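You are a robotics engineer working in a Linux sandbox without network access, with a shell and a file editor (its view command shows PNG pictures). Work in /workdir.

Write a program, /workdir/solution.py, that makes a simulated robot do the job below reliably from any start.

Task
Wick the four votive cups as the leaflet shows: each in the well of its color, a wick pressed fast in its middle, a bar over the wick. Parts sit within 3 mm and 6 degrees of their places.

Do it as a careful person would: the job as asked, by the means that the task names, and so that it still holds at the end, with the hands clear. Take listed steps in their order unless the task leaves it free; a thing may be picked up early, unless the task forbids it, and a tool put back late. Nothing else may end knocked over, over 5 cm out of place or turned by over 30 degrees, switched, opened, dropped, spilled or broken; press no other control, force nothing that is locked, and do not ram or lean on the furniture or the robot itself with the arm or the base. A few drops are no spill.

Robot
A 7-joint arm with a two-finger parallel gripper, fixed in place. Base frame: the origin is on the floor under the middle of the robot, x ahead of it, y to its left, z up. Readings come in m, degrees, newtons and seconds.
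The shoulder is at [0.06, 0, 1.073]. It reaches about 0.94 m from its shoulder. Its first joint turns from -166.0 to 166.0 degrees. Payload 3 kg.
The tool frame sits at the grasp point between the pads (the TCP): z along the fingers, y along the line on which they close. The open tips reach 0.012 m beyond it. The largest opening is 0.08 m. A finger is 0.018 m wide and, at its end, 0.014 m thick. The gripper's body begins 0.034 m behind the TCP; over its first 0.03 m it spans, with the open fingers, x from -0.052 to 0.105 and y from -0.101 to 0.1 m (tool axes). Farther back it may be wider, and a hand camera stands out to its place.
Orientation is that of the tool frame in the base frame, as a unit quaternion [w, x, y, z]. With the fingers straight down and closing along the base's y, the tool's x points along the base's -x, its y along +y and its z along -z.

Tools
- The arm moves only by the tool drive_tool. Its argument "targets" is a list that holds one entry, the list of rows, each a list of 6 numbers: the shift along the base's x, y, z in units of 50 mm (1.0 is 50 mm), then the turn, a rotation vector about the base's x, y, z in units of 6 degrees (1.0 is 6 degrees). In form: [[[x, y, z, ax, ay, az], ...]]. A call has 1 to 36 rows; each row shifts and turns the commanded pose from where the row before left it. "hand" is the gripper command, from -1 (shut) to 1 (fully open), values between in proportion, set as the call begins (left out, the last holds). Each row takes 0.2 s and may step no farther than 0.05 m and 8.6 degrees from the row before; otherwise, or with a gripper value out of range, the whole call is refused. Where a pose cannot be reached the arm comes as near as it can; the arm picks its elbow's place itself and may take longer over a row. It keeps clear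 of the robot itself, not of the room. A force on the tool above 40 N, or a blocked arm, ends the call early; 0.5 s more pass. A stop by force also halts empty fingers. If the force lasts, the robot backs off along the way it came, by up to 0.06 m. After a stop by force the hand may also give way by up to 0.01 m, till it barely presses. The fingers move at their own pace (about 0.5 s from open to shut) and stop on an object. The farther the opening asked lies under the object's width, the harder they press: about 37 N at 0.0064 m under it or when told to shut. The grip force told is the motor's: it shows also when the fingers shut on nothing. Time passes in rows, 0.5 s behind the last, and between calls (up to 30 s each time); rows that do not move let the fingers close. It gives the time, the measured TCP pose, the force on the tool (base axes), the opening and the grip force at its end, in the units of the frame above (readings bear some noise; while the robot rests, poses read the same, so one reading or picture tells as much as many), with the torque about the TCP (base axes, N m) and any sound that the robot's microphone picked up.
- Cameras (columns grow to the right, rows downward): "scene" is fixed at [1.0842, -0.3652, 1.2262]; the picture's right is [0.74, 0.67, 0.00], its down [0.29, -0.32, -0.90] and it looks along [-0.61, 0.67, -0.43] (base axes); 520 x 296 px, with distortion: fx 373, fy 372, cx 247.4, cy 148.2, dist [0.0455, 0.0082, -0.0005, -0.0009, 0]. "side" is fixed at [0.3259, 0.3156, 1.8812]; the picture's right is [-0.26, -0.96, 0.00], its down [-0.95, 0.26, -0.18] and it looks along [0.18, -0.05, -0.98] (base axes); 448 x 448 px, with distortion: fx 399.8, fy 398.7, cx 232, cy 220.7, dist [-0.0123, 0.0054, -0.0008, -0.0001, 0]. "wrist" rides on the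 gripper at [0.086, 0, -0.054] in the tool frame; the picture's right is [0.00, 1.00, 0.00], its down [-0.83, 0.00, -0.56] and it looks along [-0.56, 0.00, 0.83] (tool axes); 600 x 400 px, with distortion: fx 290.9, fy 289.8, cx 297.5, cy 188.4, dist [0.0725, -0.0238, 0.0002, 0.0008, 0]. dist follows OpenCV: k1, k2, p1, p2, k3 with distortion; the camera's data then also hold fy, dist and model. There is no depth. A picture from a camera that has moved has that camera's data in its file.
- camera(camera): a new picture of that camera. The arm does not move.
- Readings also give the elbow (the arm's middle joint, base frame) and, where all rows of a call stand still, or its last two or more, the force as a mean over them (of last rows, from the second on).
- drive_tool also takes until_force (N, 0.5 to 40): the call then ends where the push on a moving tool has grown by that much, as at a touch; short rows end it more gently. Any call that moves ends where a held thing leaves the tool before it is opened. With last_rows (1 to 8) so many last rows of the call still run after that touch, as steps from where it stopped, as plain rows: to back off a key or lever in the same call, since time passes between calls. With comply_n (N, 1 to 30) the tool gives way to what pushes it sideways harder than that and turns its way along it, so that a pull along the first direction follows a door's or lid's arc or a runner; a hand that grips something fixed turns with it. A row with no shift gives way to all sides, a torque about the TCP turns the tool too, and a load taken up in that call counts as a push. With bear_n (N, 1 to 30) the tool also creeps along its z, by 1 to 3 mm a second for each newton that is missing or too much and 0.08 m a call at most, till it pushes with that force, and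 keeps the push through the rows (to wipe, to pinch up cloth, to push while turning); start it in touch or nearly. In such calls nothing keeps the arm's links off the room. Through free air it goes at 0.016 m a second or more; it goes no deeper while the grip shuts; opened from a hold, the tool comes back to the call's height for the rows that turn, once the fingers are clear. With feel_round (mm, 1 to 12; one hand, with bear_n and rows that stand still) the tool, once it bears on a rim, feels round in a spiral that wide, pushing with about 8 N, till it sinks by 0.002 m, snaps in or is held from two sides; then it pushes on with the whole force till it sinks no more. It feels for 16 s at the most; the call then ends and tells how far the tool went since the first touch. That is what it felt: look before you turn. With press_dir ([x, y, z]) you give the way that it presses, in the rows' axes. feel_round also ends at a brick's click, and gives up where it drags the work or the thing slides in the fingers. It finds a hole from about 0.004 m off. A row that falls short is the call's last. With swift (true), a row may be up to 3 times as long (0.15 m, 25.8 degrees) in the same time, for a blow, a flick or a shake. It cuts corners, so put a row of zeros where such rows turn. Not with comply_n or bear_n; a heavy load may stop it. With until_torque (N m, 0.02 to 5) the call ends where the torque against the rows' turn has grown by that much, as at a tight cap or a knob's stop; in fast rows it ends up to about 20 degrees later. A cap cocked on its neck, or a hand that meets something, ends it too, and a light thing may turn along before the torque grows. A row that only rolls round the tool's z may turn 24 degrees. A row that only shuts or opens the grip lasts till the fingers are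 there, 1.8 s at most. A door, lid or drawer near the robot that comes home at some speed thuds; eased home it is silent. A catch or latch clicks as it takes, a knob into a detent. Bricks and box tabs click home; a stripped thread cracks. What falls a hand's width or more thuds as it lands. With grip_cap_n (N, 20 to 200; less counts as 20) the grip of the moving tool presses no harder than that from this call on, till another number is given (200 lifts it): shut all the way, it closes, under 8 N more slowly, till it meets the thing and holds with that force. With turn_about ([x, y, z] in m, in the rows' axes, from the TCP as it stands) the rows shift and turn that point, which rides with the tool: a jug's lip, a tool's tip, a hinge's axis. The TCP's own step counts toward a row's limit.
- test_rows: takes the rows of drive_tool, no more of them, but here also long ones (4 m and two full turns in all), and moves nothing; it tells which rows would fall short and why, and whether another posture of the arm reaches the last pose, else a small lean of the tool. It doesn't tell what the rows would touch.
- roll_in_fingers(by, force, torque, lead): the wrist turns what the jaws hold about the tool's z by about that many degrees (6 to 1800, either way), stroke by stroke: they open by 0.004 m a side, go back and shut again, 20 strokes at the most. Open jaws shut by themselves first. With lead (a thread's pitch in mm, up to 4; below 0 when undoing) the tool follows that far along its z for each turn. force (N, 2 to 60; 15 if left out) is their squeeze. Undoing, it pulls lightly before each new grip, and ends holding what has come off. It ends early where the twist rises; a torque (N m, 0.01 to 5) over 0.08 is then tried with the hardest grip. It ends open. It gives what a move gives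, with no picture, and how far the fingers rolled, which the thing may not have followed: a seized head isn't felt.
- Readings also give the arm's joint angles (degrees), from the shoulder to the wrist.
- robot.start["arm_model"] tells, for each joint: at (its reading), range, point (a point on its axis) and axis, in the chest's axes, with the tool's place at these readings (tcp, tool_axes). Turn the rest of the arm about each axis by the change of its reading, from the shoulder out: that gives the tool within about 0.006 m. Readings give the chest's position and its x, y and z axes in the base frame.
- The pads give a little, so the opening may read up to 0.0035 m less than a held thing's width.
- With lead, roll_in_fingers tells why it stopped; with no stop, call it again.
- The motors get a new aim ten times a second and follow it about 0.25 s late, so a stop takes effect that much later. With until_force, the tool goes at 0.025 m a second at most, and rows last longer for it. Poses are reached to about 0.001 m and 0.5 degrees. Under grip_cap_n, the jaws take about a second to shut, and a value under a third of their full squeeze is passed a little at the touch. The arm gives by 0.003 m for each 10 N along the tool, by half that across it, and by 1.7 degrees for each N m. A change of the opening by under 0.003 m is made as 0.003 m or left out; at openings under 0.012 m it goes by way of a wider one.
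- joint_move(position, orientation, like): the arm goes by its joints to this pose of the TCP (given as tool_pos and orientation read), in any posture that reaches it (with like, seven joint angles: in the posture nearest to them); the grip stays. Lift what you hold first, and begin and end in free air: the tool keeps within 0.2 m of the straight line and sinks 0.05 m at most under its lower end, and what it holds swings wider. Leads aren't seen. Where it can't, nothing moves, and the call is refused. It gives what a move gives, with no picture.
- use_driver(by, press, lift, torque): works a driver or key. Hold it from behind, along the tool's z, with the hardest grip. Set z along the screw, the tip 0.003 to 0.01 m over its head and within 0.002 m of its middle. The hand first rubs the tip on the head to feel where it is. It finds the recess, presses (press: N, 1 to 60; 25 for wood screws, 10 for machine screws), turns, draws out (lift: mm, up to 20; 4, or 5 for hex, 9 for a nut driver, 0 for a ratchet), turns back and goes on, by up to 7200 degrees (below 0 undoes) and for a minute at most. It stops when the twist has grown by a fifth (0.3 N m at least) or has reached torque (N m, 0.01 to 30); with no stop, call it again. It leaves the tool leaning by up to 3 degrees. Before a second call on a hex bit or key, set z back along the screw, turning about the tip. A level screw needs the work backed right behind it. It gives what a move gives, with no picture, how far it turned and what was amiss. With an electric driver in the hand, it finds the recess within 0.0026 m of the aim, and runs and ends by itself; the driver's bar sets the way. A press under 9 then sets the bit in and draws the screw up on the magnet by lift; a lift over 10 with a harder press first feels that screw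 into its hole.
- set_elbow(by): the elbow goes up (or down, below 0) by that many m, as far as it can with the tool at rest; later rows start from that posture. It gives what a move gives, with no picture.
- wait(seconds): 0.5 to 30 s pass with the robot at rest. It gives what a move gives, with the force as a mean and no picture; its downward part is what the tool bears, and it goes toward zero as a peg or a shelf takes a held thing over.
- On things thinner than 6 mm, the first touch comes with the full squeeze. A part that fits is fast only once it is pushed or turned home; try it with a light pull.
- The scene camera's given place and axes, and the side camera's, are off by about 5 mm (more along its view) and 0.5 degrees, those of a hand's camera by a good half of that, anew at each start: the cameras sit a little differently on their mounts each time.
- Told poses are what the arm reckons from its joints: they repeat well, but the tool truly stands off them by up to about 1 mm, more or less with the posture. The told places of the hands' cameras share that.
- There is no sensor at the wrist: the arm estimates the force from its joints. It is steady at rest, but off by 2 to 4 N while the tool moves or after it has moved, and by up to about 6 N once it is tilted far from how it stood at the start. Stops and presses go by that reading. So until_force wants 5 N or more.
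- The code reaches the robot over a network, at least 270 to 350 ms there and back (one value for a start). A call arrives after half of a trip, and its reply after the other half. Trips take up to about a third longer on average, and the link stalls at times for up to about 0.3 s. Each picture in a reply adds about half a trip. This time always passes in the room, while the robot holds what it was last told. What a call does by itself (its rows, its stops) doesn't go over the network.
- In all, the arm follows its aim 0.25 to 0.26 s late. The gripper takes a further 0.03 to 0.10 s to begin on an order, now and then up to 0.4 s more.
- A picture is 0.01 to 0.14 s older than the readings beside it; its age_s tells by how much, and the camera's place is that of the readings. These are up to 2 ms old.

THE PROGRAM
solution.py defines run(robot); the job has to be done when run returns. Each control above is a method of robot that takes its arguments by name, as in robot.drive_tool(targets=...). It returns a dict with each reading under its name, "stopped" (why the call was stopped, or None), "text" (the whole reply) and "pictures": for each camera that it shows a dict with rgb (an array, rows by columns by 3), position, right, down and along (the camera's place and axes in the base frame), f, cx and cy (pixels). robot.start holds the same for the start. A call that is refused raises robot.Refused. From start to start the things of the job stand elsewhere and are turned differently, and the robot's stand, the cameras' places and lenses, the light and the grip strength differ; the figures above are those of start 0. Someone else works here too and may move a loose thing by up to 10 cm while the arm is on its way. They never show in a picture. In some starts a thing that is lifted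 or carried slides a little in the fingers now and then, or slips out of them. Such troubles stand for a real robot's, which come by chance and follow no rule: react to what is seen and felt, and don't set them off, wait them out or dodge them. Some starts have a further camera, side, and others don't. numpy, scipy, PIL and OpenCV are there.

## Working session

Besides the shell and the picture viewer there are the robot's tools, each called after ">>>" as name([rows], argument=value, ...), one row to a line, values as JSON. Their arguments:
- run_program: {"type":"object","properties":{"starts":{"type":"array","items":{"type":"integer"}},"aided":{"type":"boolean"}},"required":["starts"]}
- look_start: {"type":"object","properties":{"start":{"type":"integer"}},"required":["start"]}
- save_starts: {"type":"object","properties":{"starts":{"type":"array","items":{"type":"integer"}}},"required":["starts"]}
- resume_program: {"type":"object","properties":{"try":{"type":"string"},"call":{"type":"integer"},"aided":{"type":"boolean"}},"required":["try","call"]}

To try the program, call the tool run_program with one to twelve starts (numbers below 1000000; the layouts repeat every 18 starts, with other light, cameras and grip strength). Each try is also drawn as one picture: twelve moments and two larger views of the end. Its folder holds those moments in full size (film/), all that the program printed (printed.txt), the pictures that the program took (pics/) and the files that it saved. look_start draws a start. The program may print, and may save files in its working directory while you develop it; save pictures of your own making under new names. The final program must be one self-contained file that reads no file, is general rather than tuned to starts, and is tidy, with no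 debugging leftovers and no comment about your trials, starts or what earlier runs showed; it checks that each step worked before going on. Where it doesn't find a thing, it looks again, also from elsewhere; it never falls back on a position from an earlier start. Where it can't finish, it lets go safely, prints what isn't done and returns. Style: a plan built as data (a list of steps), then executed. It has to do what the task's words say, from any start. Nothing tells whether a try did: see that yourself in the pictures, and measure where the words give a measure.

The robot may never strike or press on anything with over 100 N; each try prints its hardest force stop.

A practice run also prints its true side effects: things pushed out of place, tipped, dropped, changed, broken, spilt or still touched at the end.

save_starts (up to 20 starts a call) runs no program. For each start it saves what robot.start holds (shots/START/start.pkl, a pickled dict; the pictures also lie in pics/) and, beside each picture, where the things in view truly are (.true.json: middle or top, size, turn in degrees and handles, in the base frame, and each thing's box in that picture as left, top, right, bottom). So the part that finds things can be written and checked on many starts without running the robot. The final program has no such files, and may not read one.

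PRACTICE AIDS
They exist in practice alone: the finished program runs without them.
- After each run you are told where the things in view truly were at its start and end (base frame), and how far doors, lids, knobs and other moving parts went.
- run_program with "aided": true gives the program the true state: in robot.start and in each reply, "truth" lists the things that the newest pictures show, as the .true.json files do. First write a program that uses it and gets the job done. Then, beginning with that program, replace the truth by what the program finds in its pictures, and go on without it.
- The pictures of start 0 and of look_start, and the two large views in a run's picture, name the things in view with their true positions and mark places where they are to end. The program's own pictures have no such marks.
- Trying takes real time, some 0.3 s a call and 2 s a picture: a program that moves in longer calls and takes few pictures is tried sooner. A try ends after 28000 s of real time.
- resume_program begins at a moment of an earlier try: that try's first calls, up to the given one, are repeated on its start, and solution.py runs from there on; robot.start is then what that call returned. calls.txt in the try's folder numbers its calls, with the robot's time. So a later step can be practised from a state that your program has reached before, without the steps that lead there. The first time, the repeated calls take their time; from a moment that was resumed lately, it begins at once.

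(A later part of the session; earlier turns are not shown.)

```bash
cd /workdir && sed -n 420,820p src/b_job.py; cat src/z_debug.py
```

```text
    def confirm(self, part, view):
        """Measure a loose part closely. Tells whether it is still where it was."""
        in_front = [other.surface() for other in self.fixtures() + self.loose
                    if other.kind == "cup" and apart(other.pose, view.place) < apart(part.pose, view.place) - 0.01]
        pose, quality = measure(part.kind, view.without(*in_front), part.pose, LYING[part.kind])
        if quality > GOOD_FIT:
            part.pose[[0, 1, 3]], part.seen_from = pose[[0, 1, 3]], float(np.linalg.norm(pose[:3] - view.place))
        return quality > GOOD_FIT

    def approach(self, part, grip):
        """Bring the open fingers round the part, looking on the way. Tells whether it is between them."""
        self.travel(backed_off(grip.stance(part), LOOK_DISTANCE), grip.opening)
        view = self.look()
        self.take_stock(view)
        if part not in self.loose:
            return False
        if not self.confirm(part, view):
            part.misses += 1
            if part.misses > 3:
                self.loose.remove(part)
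            return False
        part.misses, part.score = 0, max(part.score, 0.8)
        if grip_gap(part, grip, self.obstacles(part)) < LEAST_GAP:
            return False
        between = self.arm.follow(sweep(self.arm.stance, backed_off(grip.stance(part), LAST_LOOK_DISTANCE), 0.015))
        between = between and self.confirm(part, self.look())
        if between:
            self.arm.shift(level(backed_off(grip.stance(part), LAST_LOOK_DISTANCE)[:3] - self.arm.place))
            between = self.arm.ease(grip.stance(part)[:3] - self.arm.place) and self.confirm(part, self.look())
        if between and apart(grip.stance(part), self.arm.place) < 0.0025:
            return True
        self.back_away(grip.stance(part))
        return False

    def back_away(self, stance):
        fingers = tool_axes(stance)[:, 2]
        self.arm.shift(((stance[:3] - self.arm.place) @ fingers - LOOK_DISTANCE) * fingers, 0.015)

    def pick_up(self, part, grip):
        """Close on the part and lift it. Tells whether it is held."""
        self.arm.grip(0)
        if not grip.width / 2 < self.arm.opening < grip.width + 0.003:
            self.arm.grip(grip.opening)
            self.back_away(grip.stance(part))
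            return False
        self.loose.remove(part)
        self.held, self.held_grip = part, grip
        self.arm.shift(0.02 * UP, 0.007, rest=0)
        self.check_hold()
        return True

    def free_spot(self):
        """A place on the table where the held part can be set down and then taken with a plain grip."""
        part, grip, obstacles = self.held, self.held_grip, self.obstacles()
        table = Delaunay(np.r_[self.table_marks, self.plate.surface()][:, :2])
        spots = np.array([around(radius, angle, 0) for radius in np.arange(0.45, 0.73, 0.03) for angle in range(-30, 131, 3)])
        spots = [spot for spot in spots[table.find_simplex(spots[:, :2]) >= 0]
                 if np.linalg.norm(obstacles[:, :2] - spot[:2], axis=1).min() > 0.06]
        spots.sort(key=lambda spot: apart(spot, part.pose) + 3 * min(apart(spot, mark) for mark in self.table_marks))
        for margin in (0.03, EASY_GAP):
            for spot in spots:
                for twist in (0, 30, -30, 60, -60, 90, -90):
                    yaw = part.pose[3] + azimuth(spot) - azimuth(part.pose) + twist
                    laid = Part(part.kind, pose_at(spot, ON_TABLE[part.kind], yaw), 0.9, part.colour)
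                    if grip_gap(laid, grip, obstacles) < min(margin, clearance(grip.stance(laid), None, laid.surface()) - 0.001):
                        continue
                    if best_grip(laid, obstacles, plain_only=True)[1] < 6:
                        return laid
        raise Setback("there is no free place on the table")

    def set_down(self):
        """Put the held part on a free place of the table and leave it there."""
        laid, grip = self.free_spot(), self.held_grip
        stance = grip.stance(laid)
        self.travel(raised(stance, stance[2] + 0.02))
        self.arm.ease(stance[:3] + 0.001 * UP - self.arm.place)
        self.held = None
        self.arm.grip(grip.opening)
        self.back_away(stance)
        laid.pose[3] = {"bar": stance[3] + 90 * (grip.width == BAR_LENGTH)}.get(laid.kind, 0)
        self.loose.append(laid)

    def fetch(self, kind, colour=None):
        """End up holding such a part with a plain grip."""
        for _ in range(12):
            if self.held and self.held_grip.plain and (self.held.kind, self.held.colour) == (kind, colour):
                return
            if self.held:
                self.set_down()
            part, grip = self.choose(kind, colour)
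            if self.approach(part, grip):
                self.pick_up(part, grip)
        raise Setback(f"no {kind} could be picked up")

    # Working over a well

    def station(self, colour, z):
        """The hand's stance over a well, with its fingers closing along the plate."""
        well = self.well(colour)
        stances = [stance_at([*well[:2], 0.815], heading_at(well, self.plate.pose[3] + side)) for side in (-90, 90)]
        best = min(stances, key=lambda stance: abs(stance[3] - azimuth(well)) + 1000 * (not reachable(stance))
                   + 10000 * max(0.025 - clearance(stance, 0.03, self.leaflet.surface()), 0))
        return raised(best, z)

    def hover(self, colour, z):
        """Go over a well and make sure of the plate; gives the view from there."""
        for _ in range(3):
            view = self.look_from(self.station(colour, z))
            if not self.track_plate(view.without(*self.hidden())):
                self.find_plate_again()
            elif apart(self.well(colour), self.arm.place) < 0.004:
                return view
        raise Setback("the plate does not stay put")

    def measure_held(self, view):
        """Where the held part truly is; it may have slid or swung in the fingers."""
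        kind, spread, search, leans = HELD[self.held.kind]
        pose, quality = max((measure(kind, view, self.held_pose() + [0, 0, 0, 0, 0, lean], spread, search) for lean in leans),
                            key=lambda found: found[1])
        if quality < GOOD_FIT:
            self.arm.rise(CRUISE)
            self.check_hold()
            kind = self.held.kind
            self.set_down()
            raise Setback(f"the {kind} does not sit right in the fingers")
        return pose

    def measure_rim(self, colour, view, spread=LYING["cup"], search=(0.003, 0.003, 0)):
        pose, quality = measure("rim", view, pose_at(self.well(colour), SEATED_RIM), spread, search)
        if quality < GOOD_FIT:
            raise Setback(f"the {colour} cup does not show in its well")
        return pose

    def line_up(self, miss_in, tolerance):
        """Get the held part upright and over its aim; miss_in(view, held pose) tells what is left to go."""
        for _ in range(5):
            view = self.look()
            pose = self.measure_held(view)
            miss = level(miss_in(view.without(carry(SURFACES[self.held.kind], pose)), pose))
            righting = np.degrees(np.cross(axes_of(pose)[:, 2], UP))
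            if self.held.kind != "wick" and np.linalg.norm(righting) > 1.3:
                self.arm.drive([(np.zeros(3), righting)])
                continue
            if np.linalg.norm(miss) > tolerance / 2:
                self.arm.shift(miss, 0.004)
            if np.linalg.norm(miss) < tolerance:
                break
        return pose

    def let_go(self, colour):
        part, self.held = self.held, None
        self.arm.grip(RELEASE[part.kind])
        part.pose = pose_at(self.well(colour), IN_PLACE[part.kind], self.arm.stance[3] * (part.kind == "bar"))
        self.placed[colour][part.kind] = part

    def stand_clear(self):
        self.arm.shift(0.03 * UP, 0.006, rest=0)

    def check_seat(self, kind, colour):
        """Make sure that a cup or a bar sits as it should; if not, it counts as loose again. Gives the view."""
        if self.held:
            self.set_down()
        part, above = self.placed[colour][kind], list(self.placed[colour].values())
        wanted = pose_at(self.well(colour), IN_PLACE[kind], wrap(self.plate.pose[3] + 90, part.pose[3], 180))
        for z in (0.885, 0.87):
            view = self.hover(colour, z)
            wanted[:2] = self.well(colour)[:2]
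            seen = view.without(*[other.surface() for other in above if other.kind == "bar" and other is not part])
            pose, quality = measure(kind, seen, wanted, SEATED[kind], (0.003, 0.003, 0))
            off = np.abs(pose - wanted)
            if quality > GOOD_FIT and np.all(off < [0.0025, 0.0025, 0.003, 5, 3, 3]):
                return view
        del self.placed[colour][kind]
        pose, quality = measure(kind, seen, wanted + [0, 0, 0.006, 0, 0, 0], FREE, (0.012, 0.012, 0.006))
        if quality > GOOD_FIT:
            part.pose, part.score, part.misses = pose, 1.0, 0
            self.loose.append(part)
        raise Setback(f"the {kind} does not sit in its place")

    # The steps

    def survey(self):
        """Find the plate, the leaflet and the parts, and how the camera truly sits."""
        scene = self.arm.robot.start["pictures"]["scene"]
        eye, along = np.array(scene["position"]), np.array(scene["along"])
        middle = azimuth(eye + along * (TABLE - eye[2]) / along[2])
        views, angles = [], []

        def look_round(wanted):
            wanted = [angle for angle in np.clip(wanted, -125, 125) if all(abs(angle - done) > 9 for done in angles)]
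            while wanted:
                angle = min(wanted[0], wanted[-1], key=lambda end: abs(end - azimuth(self.arm.place)))
                wanted = [other for other in wanted if abs(other - angle) > 9]
                views.append(self.look_from(stance_at(around(0.56, angle, 1.06), angle, -22)))
                angles.append(angle)

        for width in (20, 50, 110):
            look_round(middle + np.arange(-width, width + 1, 20))
            plate, score = max(map(find_plate, views), key=lambda found: found[1])
            if score > 0.45:
                break
        else:
            raise Setback("the plate is not to be seen")
        look_round(azimuth(plate) + np.arange(-45, 46, 18))
        leaflet, score = find_leaflet(views, plate)
        if score < 0.5:
            raise Setback("the leaflet is not to be seen")
        self.plate, self.leaflet = Part("plate", plate), Part("leaflet", leaflet)

        views += [self.look_from(self.plate_view(twist)) for twist in (175, 90, 0, -90)]
        whole = [view for view in views if view.shows(posed(PLATE_EDGES, plate)[0]).mean() > 0.5]
        self.mount, self.plate.pose, quality = calibrate(whole, plate)
        for view in views:
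            view.remount(self.mount)
        self.slots = read_labels(views, self.plate.pose)
        if quality < 0.7 or len(self.slots) < len(COLOURS):
            raise Setback("the plate's wells and labels cannot be made out")
        self.leaflet.pose = fit(lambda pose: [(view, posed(LEAFLET_EDGES, pose), 0) for view in views], leaflet,
                                [0.006, 0.006, 0, 1, 0, 0], (7, 5, 4, 3, 2, 2))[0] - np.r_[0.004 * unit(leaflet[3] + 90), 0, 0, 0]
        for view in views:
            self.take_stock(view)
        self.search(self.arm.place)
        self.table_marks = np.array([part.pose[:3] for part in self.loose if part.score > 0.75])

    def plate_view(self, twist):
        """A stance that shows the plate to a hand turned by so much from straight out."""
        outward = azimuth(self.plate.pose)
        for inward in np.arange(0.04, 0.3, 0.02):
            for tilt in (-34, -20, -10, 0) if twist > 135 else (-20, -10, 0):
                axes = tool_axes([0, 0, 0, outward + twist, tilt])
                place = self.plate.pose[:3] - inward * unit(outward) - axes @ (CAMERA_PLACE + 0.26 * CAMERA_AXES[:, 2])
                stance = raised(stance_at(place, outward + twist, tilt), 0.93)
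                if reachable(stance) and clearance(stance, 0.08, self.leaflet.surface()) > 0.04:
                    return stance
        raise Setback("there is no room to look at the plate")

    def seat_cup(self, colour):
        def miss_in(view, cup):
            self.track_plate(view)
            return self.well(colour) - carry([0, 0, -CUP_HEIGHT], cup)

        if "cup" not in self.placed[colour]:
            self.fetch("cup", colour)
            self.hover(colour, 0.88)
            self.arm.shift(self.well(colour) + (0.014 + CUP_HEIGHT + GRIP_HEIGHT["cup"]) * UP - self.arm.place, 0.015)
            self.check_hold()
            cup = self.line_up(miss_in, 0.0008)
            seated = self.arm.place[2] + SEATED_RIM - cup[2]
            self.arm.ease((seated - 0.001 - self.arm.place[2]) * UP)
            if self.arm.place[2] > seated + 0.003:
                self.arm.feel_in(10, 4)
            self.check_hold()
            if self.arm.place[2] > seated + 0.003:
                raise Setback("the cup does not go into its well")
            self.let_go(colour)
            self.stand_clear()
        self.check_seat("cup", colour)

    def fix_wick(self, colour):
        if "wick" in self.placed[colour]:
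            if self.held:
                self.set_down()
            self.hover(colour, 0.885)
            self.wick_offset(colour)
            self.travel(self.station(colour, 0.855), RELEASE["wick"])
        else:
            self.fetch("wick")
            self.hover(colour, 0.89)
            wick = self.line_up(lambda view, wick: self.measure_rim(colour, view)[:3] - wick[:3], 0.0012)
            self.arm.shift((IN_PLACE["wick"] + 0.016 - wick[2]) * UP, 0.01)
            self.arm.ease(-0.013 * UP)
            self.let_go(colour)
        if not any(self.press_and_pull(colour, depth) for depth in PRESS_DEPTHS):
            self.press(colour, PRESS_DEPTHS[0])
            print(f"The wick in the {colour} cup is pressed home, but did not stand the trial pull.")
        self.arm.grip(RELEASE["wick"])
        self.stand_clear()
        self.hover(colour, 0.885)
        self.wick_offset(colour)
        self.pressed.add(colour)

    def press(self, colour, depth):
        """Take the wick that stands between the open fingers and press it down. Gives the rim's height as seen."""
        self.arm.shift(level(self.well(colour)) + (IN_PLACE["wick"] + GRIP_HEIGHT["wick"]) * UP - self.arm.place)
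        self.arm.grip(0)
        if self.arm.opening < WICK_WIDTH / 2:
            raise Setback("the wick is not between the fingers")
        rim = self.measure_rim(colour, self.look(), MOVABLE)
        self.arm.shift(-depth * UP, 0.0002, rest=2)
        return rim[2]

    def press_and_pull(self, colour, depth):
        """Tells whether the cup comes along at a light pull after the press. If not, the wick is set in afresh."""
        rim = self.press(colour, depth)
        for lift in (depth + 0.0025, 0.0025):
            self.arm.shift(lift * UP, 0.0005)
            if self.measure_rim(colour, self.look(), MOVABLE, (0.001, 0.001, 0.007))[2] - rim > 0.0013:
                return True
        self.arm.shift(0.017 * UP, 0.005, rest=0)
        self.arm.shift(-0.018 * UP, 0.004)
        self.arm.grip(RELEASE["wick"])
        return False

    def wick_offset(self, colour):
        """Where the standing wick's upper end is, from its cup's middle, as seen from either side."""
        station, views, rims = self.station(colour, 0.872), [], []
        for side in (-1, 1):
            self.arm.shift(station[:3] + side * 0.04 * unit(station[3] + 90) - self.arm.place, 0.02)
            views.append(self.look().without(*self.hidden()))
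            rims.append(self.measure_rim(colour, views[-1]))

        def model(offset):
            foot = (IN_PLACE["wick"] - SEATED_RIM) * UP
            return [(view, posed(ROD, np.r_[rim[:3] + foot, 0, 0, 0] + offset), WICK_WIDTH) for view, rim in zip(views, rims)]

        offset, quality = fit(model, np.zeros(6), [0.001, 0.001, 0, 0, 1.5, 1.5], (6, 4, 3, 2, 1.5, 1.5))
        if quality < GOOD_FIT:
            raise Setback(f"no wick stands upright in the {colour} cup")
        return level(carry([0, 0, WICK_HEIGHT - 0.015], offset))

    def lay_bar(self, colour):
        if "bar" not in self.placed[colour]:
            if colour not in self.pressed:
                self.fix_wick(colour)
            self.fetch("bar")
            self.hover(colour, 0.885)
            offset = self.wick_offset(colour)
            self.arm.shift(self.station(colour, 0.872)[:3] - self.arm.place, 0.02, rest=0)
            self.arm.shift(-0.011 * UP, 0.006)
            self.check_hold()
            bar = self.line_up(lambda view, bar: self.measure_rim(colour, view)[:3] + offset - carry([0, 0, -0.007], bar), 0.0005)
            seated = self.arm.place[2] + IN_PLACE["bar"] - bar[2]
            self.arm.ease((seated - self.arm.place[2]) * UP)
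            self.check_hold()
            if self.arm.place[2] > seated + 0.002:
                self.pressed.discard(colour)
                raise Setback("the bar does not go down onto the cup")
            self.let_go(colour)
            self.stand_clear()
        view = self.check_seat("bar", colour)
        if fit(lambda pose: [(view, posed(ROD_END, pose), WICK_WIDTH)], self.placed[colour]["wick"].pose,
               [0.001, 0.001, 0, 0, 0, 0])[1] < GOOD_FIT:
            raise Setback("the wick does not show above the bar")

    def review(self, colour):
        """A last look at a finished cup; a bar that has been moved meanwhile is laid again."""
        self.lay_bar(colour)
        self.check_seat("cup", colour)

    def withdraw(self):
        if self.held:
            self.set_down()
        self.arm.rise(CRUISE)
        angle = azimuth(self.arm.place)
        self.travel(stance_at(around(0.5, angle, 1.05), angle, -10), 0.08)

    def break_off(self):
        """After a setback: let go of anything that is not being carried, and get clear."""
        if not self.held and self.arm.opening < RELEASE["wick"] / 2:
            self.arm.grip(RELEASE["bar"])
        self.arm.rise(CRUISE)


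# ------------------------------------------------------------------------------------------------------------ the plan

@dataclass
class Step:
    name: str
    action: object
    arguments: tuple = ()
    needs: tuple = ()


PLAN = [
    Step("survey of the table", Job.survey),
    *[Step(f"{c} cup", Job.seat_cup, (c,), ("survey of the table",)) for c in COLOURS],
    *[Step(f"wick in the {c} cup", Job.fix_wick, (c,), (f"{c} cup",)) for c in COLOURS],
    *[Step(f"bar on the {c} cup", Job.lay_bar, (c,), (f"wick in the {c} cup",)) for c in COLOURS],
    *[Step(f"last look at the {c} cup", Job.review, (c,), (f"bar on the {c} cup",)) for c in COLOURS[::-1]],
    Step("withdrawal of the hand", Job.withdraw),
]
ATTEMPTS = 4


def run(robot):
    job, done = Job(robot), set()
    for step in PLAN:
        for _ in range(ATTEMPTS * done.issuperset(step.needs)):
            try:
                step.action(job, *step.arguments)
                done.add(step.name)
                break
            except (Setback, robot.Refused) as setback:
                print(f"{step.name}: {setback}")
                job.break_off()
    undone = [step.name for step in PLAN if step.name not in done]
    print("Not done: " + ", ".join(undone) if undone else "All four cups are wicked.")


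# ---- dev logging
import functools as _ft, json as _json, time as _time, traceback as _tb
np.set_printoptions(precision=4,suppress=True,linewidth=200)
_f=open('out.txt','w'); _S={'t':0,'n':0,'truth':None,'d':0}; _L=[]; _A=[]
def _log(*a): _f.write('%6.1f #%d '%(_S['t'],_S['n'])+'  '*_S['d']+' '.join(map(str,a))+'\n'); _f.flush()
_print=print
def print(*a): _log('PRINT',*a); _print(*a)
def _s(x):
    if isinstance(x,Part): return f'<{x.kind} {x.colour or ""} {np.round(x.pose[:4],4)} s{x.score:.2f} m{x.misses}>'
    if isinstance(x,Grip): return f'<g {x.turned} t{x.tilt} a{x.along} w{x.width}>'
    if isinstance(x,np.ndarray): return str(np.round(x,4)) if x.size<10 else 'arr'
    if isinstance(x,(tuple,list)): return '('+','.join(map(_s,x))+')' if len(x)<8 else 'list'
    if isinstance(x,(float,np.floating)): return '%.4f'%x
    return str(x) if isinstance(x,(str,int,bool,np.bool_,type(None))) else ''
def _wrap(cls,name,enter=False):
    f=getattr(cls,name)
    @_ft.wraps(f)
    def g(self,*a,**k):
        if enter: _log('>',name,*map(_s,a))
        _S['d']+=enter
        try: r=f(self,*a,**k)
        finally: _S['d']-=enter
        if not enter or r is not None: _log('<' if enter else '=',name,*(() if enter else map(_s,a)),'->',_s(r))
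        return r
    setattr(cls,name,g)
for _n in('survey','seat_cup','fix_wick','lay_bar','search','find_plate_again','set_down','approach','check_seat','press_and_pull','line_up','wick_offset'): _wrap(Job,_n,True)
for _n in('pick_up','free_spot'): _wrap(Job,_n)
_wrap(Arm,'regroup'); _wrap(Arm,'feel_in')
for _st in PLAN: _st.action=getattr(Job,_st.action.__name__)
def _near(kind,p):
    ts=[t for t in _S['truth'] or [] if kind.split()[-1].replace('rim','cup') in t['name']]
    if not ts: return ''
    t=min(ts,key=lambda t:apart(t['centre'],p)); z=t['foot_top_z'][kind!='wick']
    return 'err %s tilt %s'%(np.round((p[:3]-[*t['centre'][:2],z])*1000,1),t['tilt'])
_measure=measure
def measure(kind,view,guess,spread,*a):
    p,q=_measure(kind,view,guess,spread,*a); _log('m',kind,'q%.2f'%q,'d',np.round((p-guess)*[1e3,1e3,1e3,1,1,1],1),'tool',np.round((p[:3]-view.tool)@view.tool_axes*1000,1) if apart(p,view.tool)<0.05 else '',_near(kind,p)); return p,q
_cal=calibrate
def calibrate(v,p):
    r=_cal(v,p); _log('calibrate',len(v),_s(r)); _json.dump(r[0].tolist(),open('mount.json','w')); return r
_ts=Job.take_stock
def _take(self,view):
    b=set(map(id,self.loose)); old=list(self.loose); _ts(self,view)
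    new=[p for p in self.loose if id(p) not in b]; gone=[p for p in old if p not in self.loose]
    if new or gone: _log('stock +',*map(_s,new),'-',*map(_s,gone))
Job.take_stock=_take
class _R:
    def __init__(s,r): s.r=r; s.start=r.start; s.Refused=r.Refused; s.last=r.start
    def __getattr__(s,n):
        def f(**k):
            l=getattr(s.r,n)(**k); _S['n']+=1; _S['t']=l.get('time_s',_S['t'])
            if 'truth' in l and n=='camera': _S['truth']=l['truth']
            if n=='camera': _L.append(dict(tag='x',n=_S['n'],truth=l.get('truth'),**{q:s.last[q] for q in('time_s','tool_pos','orientation','opening','joint angles')})); _json.dump(_L,open('log.json','w'))
            elif 'tool_pos' in l: s.last=l
            if n=='drive_tool':
                _S['aim']=_S.get('aim',np.array(s.start['tool_pos']))+0.05*np.sum(k['targets'][0],0)[:3]; e=np.array(l['tool_pos'])-_S['aim']
                _A.append([_S['n'],*np.round(e*1000,1),*np.round(50*np.sum(k['targets'][0],0)[:3],1),len(k['targets'][0]),int(bool(l['stopped']) or 'short' in l['text']),l['force'][2]])
            if l.get('stopped') or n=='joint_move' or 'short' in l.get('text',''): _S['aim']=np.array(l['tool_pos'])
            odd=[x for x in l.get('text','').split('\n') if any(w in x for w in('heard','short','left','leav'))]
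            if l.get('stopped') or odd: _log('STOP',l.get('stopped'),odd,l.get('tool_pos'),l.get('force'),l.get('opening'),l.get('joint angles'))
            return l
        return f
_run=run
def run(robot):
    try: _run(_R(robot))
    except Exception: _log(_tb.format_exc()); _print(_tb.format_exc()[-600:])
    _log('end'); _json.dump(np.array(_A).tolist(),open('aim.json','w'))
```

```bash
cd /workdir && cat dev/exp8.py dev/exp9.py dev/exp10.py; ls runs | tail -20; cat dev/ds.py
```

```text
# ---- bench: ways of pressing, judged by tipping
def _tn(name,p):
    ts=sorted((t for t in _S['truth'] if name in t['name']),key=lambda t:apart(t['centre'],p)); return ts[0] if ts else None
Z3=np.zeros(3)
def setup(robot,c='green'):
    j=Job(robot); a=j.arm; j.survey()
    for _ in range(3):
        try: j.seat_cup(c); break
        except Setback as e: print(e); j.break_off()
    j.fetch('wick'); j.hover(c,0.89)
    wick=j.line_up(lambda view,wick:j.measure_rim(c,view)[:3]-wick[:3],0.0012)
    a.shift((IN_PLACE['wick']+0.016-wick[2])*UP,0.01); a.ease(-0.013*UP); j.let_go(c)
    return j,a,level(j.well(c))
def tipping(j,a,c,w,tilt=46):
    a.drive([(w+0.83*UP-a.place,Z3)],rest=2,opening=0.072); a.shift(w+0.802*UP-a.place,0.01); a.grip(0)
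    s0=a.stance; s1=raised(s0,0.90); az=azimuth(s0); s2=stance_at(around(0.55,az,0.95),s0[3],-tilt if abs(wrap(s0[3]-az))<100 else tilt)
    way=sweep(s0,raised(s0,0.82),0.006)+sweep(raised(s0,0.82),s1,0.03)+sweep(s1,s2); a.follow(way); j.look()
    cu=_tn(c,a.place); wk=_tn('wick',a.place); ok=abs(cu['tilt']-wk['tilt'])<4
    if a.opening<0.04: raise Setback('lost')
    a.follow(sweep(s2,s1)+sweep(s1,raised(s0,0.818),0.02)); a.shift(level(s0[:3]-a.place)); a.ease((s0[2]-0.001-a.place[2])*UP)
    if a.place[2]>s0[2]+0.003: a.feel_in(10,4)
    a.grip(0.066); a.shift(w+0.825*UP-a.place,0.01); 
    return ok,cu['tilt'],wk['tilt']
def rearm(j,a,w):
    a.grip(0.02); a.shift(w+0.825*UP-a.place,0.01); a.grip(0)
    if a.opening<0.0012: raise Setback('no wick')
    a.drive([(np.array(x),Z3) for x in([0.003,0,0],[-0.006,0,0],[0.003,0,0],UP*0.01,UP*0.012)]); a.shift(w+0.828*UP-a.place,0.005); a.grip(0.016)
def top(j,a,w,depth=None,force=None,step=0.0003):
    side=0.007*unit(a.stance[3]+90)
    a.shift(w+0.855*UP-a.place,0.01); a.drive([(side,Z3)],rest=3,opening=0); a.shift(w+side+0.8465*UP-a.place,0.004); f0=a.reading['force'][2]
    if force: a.shift(-0.02*UP,0.001,until_force=force)
    else: a.shift((0.845-depth-a.place[2])*UP,step,rest=2)
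    r=(round(a.reading['force'][2]-f0,1),round(a.place[2],4)); a.shift(0.012*UP,0.004); a.grip(0.03); return r
def trial(j,a,c,w,m):
    info=None
    if m[0]=='pull':
        for n in range(6):
            if j.press_and_pull(c,0.002): break
        else: return None
        info=n
        if m[1]=='lower':
            h=j.measure_rim(c,j.look(),MOVABLE,(0.001,0.001,0.007))[2]-SEATED_RIM; a.shift(-(h-0.0005)*UP,0.0005)
        a.grip(0.016)
    if m[0]=='press':
        a.shift(w+0.825*UP-a.place); a.grip(0); f0=a.reading['force'][2]; a.shift(-m[1]*UP,0.0003,rest=2); info=round(a.reading['force'][2]-f0,1); a.grip(0.016)
    if m[0]=='top': info=top(j,a,w,depth=m[1])
    if m[0]=='topf': info=top(j,a,w,force=m[1])
    return info,*tipping(j,a,c,w)
MODES=[('pull','open'),('press',0.002),('top',0.002),('pull','lower'),('press',0.004),('top',0.004),('topf',10),('none',0),('press',0.001),('top',0.001)]
def _run(robot):
    j,a,w=setup(robot); out=open('trials.txt','w')
    for i in range(40):
        m=MODES[i%len(MODES)]; rearm(j,a,w); out.write(_json.dumps([m,trial(j,a,'green',w,m)],default=lambda x:bool(x))+'\n'); out.flush()
    a.rise(1.0); a.follow(sweep(a.stance,stance_at(around(0.5,azimuth(a.place),1.1),a.stance[3],0)))


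# ---- bench: ways of laying the bar, judged by tipping with the bar on
def _tn(name,p):
    ts=sorted((t for t in _S['truth'] if name in t['name']),key=lambda t:apart(t['centre'],p)); return ts[0] if ts else None
Z3=np.zeros(3)
def top(j,a,w,depth=0.001,step=0.0003):
    side=0.007*unit(a.stance[3]+90)
    a.shift(w+0.855*UP-a.place,0.01); a.drive([(side,Z3)],rest=3,opening=0); a.shift(w+side+0.8465*UP-a.place,0.004); f0=a.reading['force'][2]
    a.shift((0.845-depth-a.place[2])*UP,step,rest=2)
    _log('TOP',round(a.reading['force'][2]-f0,1),round(a.place[2],4)); a.shift(0.012*UP,0.004); a.grip(0.03)
def wick(j,a,c):
    j.fetch('wick'); j.hover(c,0.89)
    wk=j.line_up(lambda view,wick:j.measure_rim(c,view)[:3]-wick[:3],0.0012)
    a.shift((IN_PLACE['wick']+0.016-wk[2])*UP,0.01); a.ease(-0.013*UP); j.let_go(c); top(j,a,level(j.well(c))); j.pressed.add(c)
def bar(j,a,c,m):
    j.fetch('bar'); j.hover(c,0.885); offset=j.wick_offset(c)
    a.shift(j.station(c,0.872)[:3]-a.place,0.02,rest=0); a.shift(-0.011*UP,0.006); j.check_hold()
    b=j.line_up(lambda view,bar:j.measure_rim(c,view)[:3]+offset-carry([0,0,-0.007],bar),0.0005)
    seated=a.place[2]+IN_PLACE['bar']-b[2]
    a.ease((seated+0.028*(m=='drop')-a.place[2])*UP); j.check_hold(); j.let_go(c); a.shift((0.86-a.place[2])*UP,0.006); w=level(j.well(c))
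    if m=='rearm':
        a.shift(w+0.837*UP-a.place,0.006); a.grip(0); a.shift(0.015*UP,0.004); a.shift(-0.013*UP,0.004); a.grip(0.016)
    if m in('rearm','retop'): top(j,a,w)
def tip(j,a,c):
    j.hover(c,0.885); w=level(j.well(c)); wk=_tn('wick',w); b=_tn('bar',w); cu=_tn('cup',w); end=[cu['centre'],cu['tilt'],wk['centre'],wk['tilt'],b['centre'],b['tilt']]
    j.travel(j.station(c,0.87),0.072); a.shift(w+0.802*UP-a.place,0.01); a.grip(0); a.shift(0.02*UP,0.005); a.rise(0.95); j.placed[c].clear()
    az=azimuth(j.plate.pose)-75; s=stance_at(around(0.45,az,1.05),az+90); a.follow(j.route(s)); a.follow(sweep(s,stance_at(s,az+90,-108))); j.look()
    cu=_tn(c,a.place); wk=_tn('wick',a.place); held=a.opening>0.04
    ok=bool(cu and wk and abs(cu['tilt']-wk['tilt'])<2 and abs(np.linalg.norm(np.subtract(cu['centre'],wk['centre']))-0.0175)<0.002)
    r=[end,ok,held,cu and [cu['tilt'],cu['centre']],wk and [wk['tilt'],wk['centre']]]; a.follow(sweep(a.stance,s),0.08); return r
def _run(robot):
    j=Job(robot); a=j.arm; j.survey(); out=open('trials.txt','w'); M=['plain','retop','drop','rearm']; k=int(abs(j.plate.pose[3]))%4; M=M[k:]+M[:k]
    for c,m in zip(COLOURS,M):
        try: j.seat_cup(c); wick(j,a,c); bar(j,a,c,m); out.write(_json.dumps([[m],tip(j,a,c)])+'\n'); out.flush()
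        except Setback as e: print(m,e); j.break_off()
    a.follow(j.route(stance_at(around(0.35,-90,1.1),-90,0))); j.look()


# ---- bench: ways of pressing, judged by tipping
def _tn(name,p):
    ts=sorted((t for t in _S['truth'] if name in t['name']),key=lambda t:apart(t['centre'],p)); return ts[0] if ts else None
Z3=np.zeros(3)
def setup(robot,c='green'):
    j=Job(robot); a=j.arm; j.survey()
    for _ in range(3):
        try: j.seat_cup(c); break
        except Setback as e: print(e); j.break_off()
    j.fetch('wick'); j.hover(c,0.89)
    wick=j.line_up(lambda view,wick:j.measure_rim(c,view)[:3]-wick[:3],0.0012)
    a.shift((IN_PLACE['wick']+0.016-wick[2])*UP,0.01); a.ease(-0.013*UP); j.let_go(c)
    return j,a,level(j.well(c))
def tipping(j,a,c,w,tilt=46):
    a.drive([(w+0.83*UP-a.place,Z3)],rest=2,opening=0.072); a.shift(w+0.802*UP-a.place,0.01); a.grip(0)
    s0=a.stance; s1=raised(s0,0.90); az=azimuth(s0); s2=stance_at(around(0.55,az,0.95),s0[3],-tilt if abs(wrap(s0[3]-az))<100 else tilt)
    way=sweep(s0,raised(s0,0.82),0.006)+sweep(raised(s0,0.82),s1,0.03)+sweep(s1,s2); a.follow(way); j.look()
    cu=_tn(c,a.place); wk=_tn('wick',a.place); ok=abs(cu['tilt']-wk['tilt'])<4
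    if a.opening<0.04: raise Setback('lost')
    a.follow(sweep(s2,s1)+sweep(s1,raised(s0,0.818),0.02)); a.shift(level(s0[:3]-a.place)); a.ease((s0[2]-0.001-a.place[2])*UP)
    if a.place[2]>s0[2]+0.003: a.feel_in(10,4)
    a.grip(0.066); a.shift(w+0.825*UP-a.place,0.01); 
    return ok,cu['tilt'],wk['tilt']
def rearm(j,a,w):
    a.grip(0.02); a.shift(w+0.825*UP-a.place,0.01); a.grip(0)
    if a.opening<0.0012: raise Setback('no wick')
    a.drive([(np.array(x),Z3) for x in([0.003,0,0],[-0.006,0,0],[0.003,0,0],UP*0.01,UP*0.012)]); a.shift(w+0.828*UP-a.place,0.005); a.grip(0.016)
def top(j,a,w):
    side=0.007*unit(a.stance[3]+90)
    a.shift(w+0.853*UP-a.place,0.01); a.drive([(side,Z3)],rest=3,opening=0); a.shift(w+side+0.8475*UP-a.place,0.002,rest=2); f0=a.reading['force'][2]; F=[]
    for _ in range(14):
        a.shift(-0.0005*UP,0.0003,rest=2); F.append(round(a.reading['force'][2]-f0,1))
        if F[-1]>2.0: break
    a.shift(0.008*UP,0.004); a.grip(0.016); return F
UPPER=line([0,0,0.045],[0,0,0.072],20)
def rod_y(j,a,w):
    v=j.look(); y=v.tool_axes[:,1]; p0=w+0.758*UP
    s,q=fit(lambda s:[(v,posed(UPPER,np.r_[p0+s[0]*y,0,0,0]),WICK_WIDTH)],np.zeros(1),[0.003],(8,6,4,2,1.5))
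    return float((p0+s[0]*y+0.066*UP-v.tool)@y),q
def trial(j,a,c,w,m):
    if m[0]=='R':
        F=top(j,a,w); a.shift(w+0.003*unit(a.stance[3]+90)+0.835*UP-a.place,0.006); a.grip(0); a.grip(0.016); F2=top(j,a,w) if m[1] else []
        return [F[-1],F2[-1:]],*tipping(j,a,c,w)
    F=top(j,a,w); a.shift(w+m[2]*UP-a.place,0.006); Y=[]
    for _ in range(5):
        y,q=rod_y(j,a,w); Y.append(round(y*1000,2))
        if abs(y-m[1])<0.0002: break
        a.shift((y-m[1])*level(a.axes[:,1]))
    f0=np.array(a.reading['force']); a.drive([],rest=7 if m[3]<100 else 3,opening=0,grip_cap_n=m[3]); f1=np.array(a.reading['force']); st=a.reading['stopped']
    a.shift(0.0035*UP); yh,_=rod_y(j,a,w); cu=_tn(c,w); ok=cu['foot_top_z'][0]>0.7528
    a.drive([],rest=3,opening=0.016,grip_cap_n=200)
    return [Y[-1],F,Y,round(yh*1000,2),np.round(f1-f0,1).tolist(),bool(st)],ok
MODES=[('G',0,0.828,200),('G',0,0.828,20),('G',0,0.840,20),('G',0.0008,0.828,20),('R',1),('G',0,0.840,200)]
def _run(robot):
    j,a,w=setup(robot); out=open('trials.txt','w')
    for i in range(19):
        m=MODES[i%len(MODES)] if i<18 else ('R',0); rearm(j,a,w); out.write(_json.dumps([m,trial(j,a,'green',w,m)],default=lambda x:bool(x))+'\n'); out.flush()
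def run(robot):
    R=_R(robot)
    try: _run(R)
    except Exception: _log(_tb.format_exc()); _print(_tb.format_exc()[-100:])
    _json.dump(np.array(_A).tolist(),open('aim.json','w'))
039_start74
039_start76
039_start80
039_start86
040_start72
040_start74
040_start75
040_start76
040_start82
040_start83
040_start84
040_start86
040_start88
040_start92
041_start72
041_start74
041_start76
041_start82
041_start86
041_start92
import json,glob,numpy as np,cv2
def entries(run):
    L=json.load(open(run+'/log.json')); fs=sorted(f for f in glob.glob(run+'/pics/*_wrist.png') if '/000_' not in f)
    assert len(L)==len(fs),(run,len(L),len(fs))
    for l,f in zip(L,fs): l['file']=f
    return L
def picture(f):
    d=json.load(open(f.replace('.png','.json'))); d['rgb']=cv2.imread(f)[...,::-1].copy(); return d
RUNS=sorted(glob.glob('runs/033_*')+glob.glob('runs/034_*')+glob.glob('runs/016_*'))
def things(run):
    T={}
    for l in entries(run):
        if l['tag'] in('survey','plate'):
            for t in l['truth']: T[(t['name'],tuple(np.round(t['centre'],2)))]=t
    return list(T.values())
```

View /workdir/start0/pics/000_scene.png

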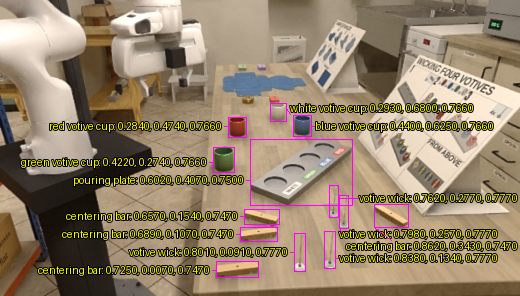

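```bash
cd /workdir && ls dev pics | head -120; grep -h -o "heard[^]]*" runs/*/out.txt | sort | uniq -c | sort -rn | head
```

```text
dev:
a.png
a_vision_v1.py
aided.py
b.png
b_job_v1.py
base.py
build.sh
collect.py
ds.py
exp.py
exp10.py
exp2.py
exp3.py
exp4.py
exp5.py
exp6.py
exp7.py
exp8.py
exp9.py
head.py
m.py
m_scene.png
m_side.png
m_wrist.png
mont.py
mounts.pkl
o.png
plan.py
probe.py
stat.py
t1.py
t10.py
t11.py
t12.py
t13.py
t14.py
t2.py
t3.py
t4.pkl
t4.py
t5.py
t6.py
t7.py
t8.py
t9.py
tr.py
u.py
vis.py

pics:
     10 heard: crash, thud, thud, thud'
      9 heard: crash, thud, thud'
      5 heard: thud, thud, thud'
      4 heard: thud, thud'
      4 heard: crash, thud, thud, thud, thud'
      3 heard: thud'
      2 heard: thud, thud, thud, thud'
      2 heard: thud', 'stopped in row 12: the held thing left the tool; the commanded pose is now the measured one'
      2 heard: thud', 'stopped in row 10: the held thing left the tool; the commanded pose is now the measured one'
      1 heard: thud', 'stopped in row 7: the held thing left the tool; the commanded pose is now the measured one'
```

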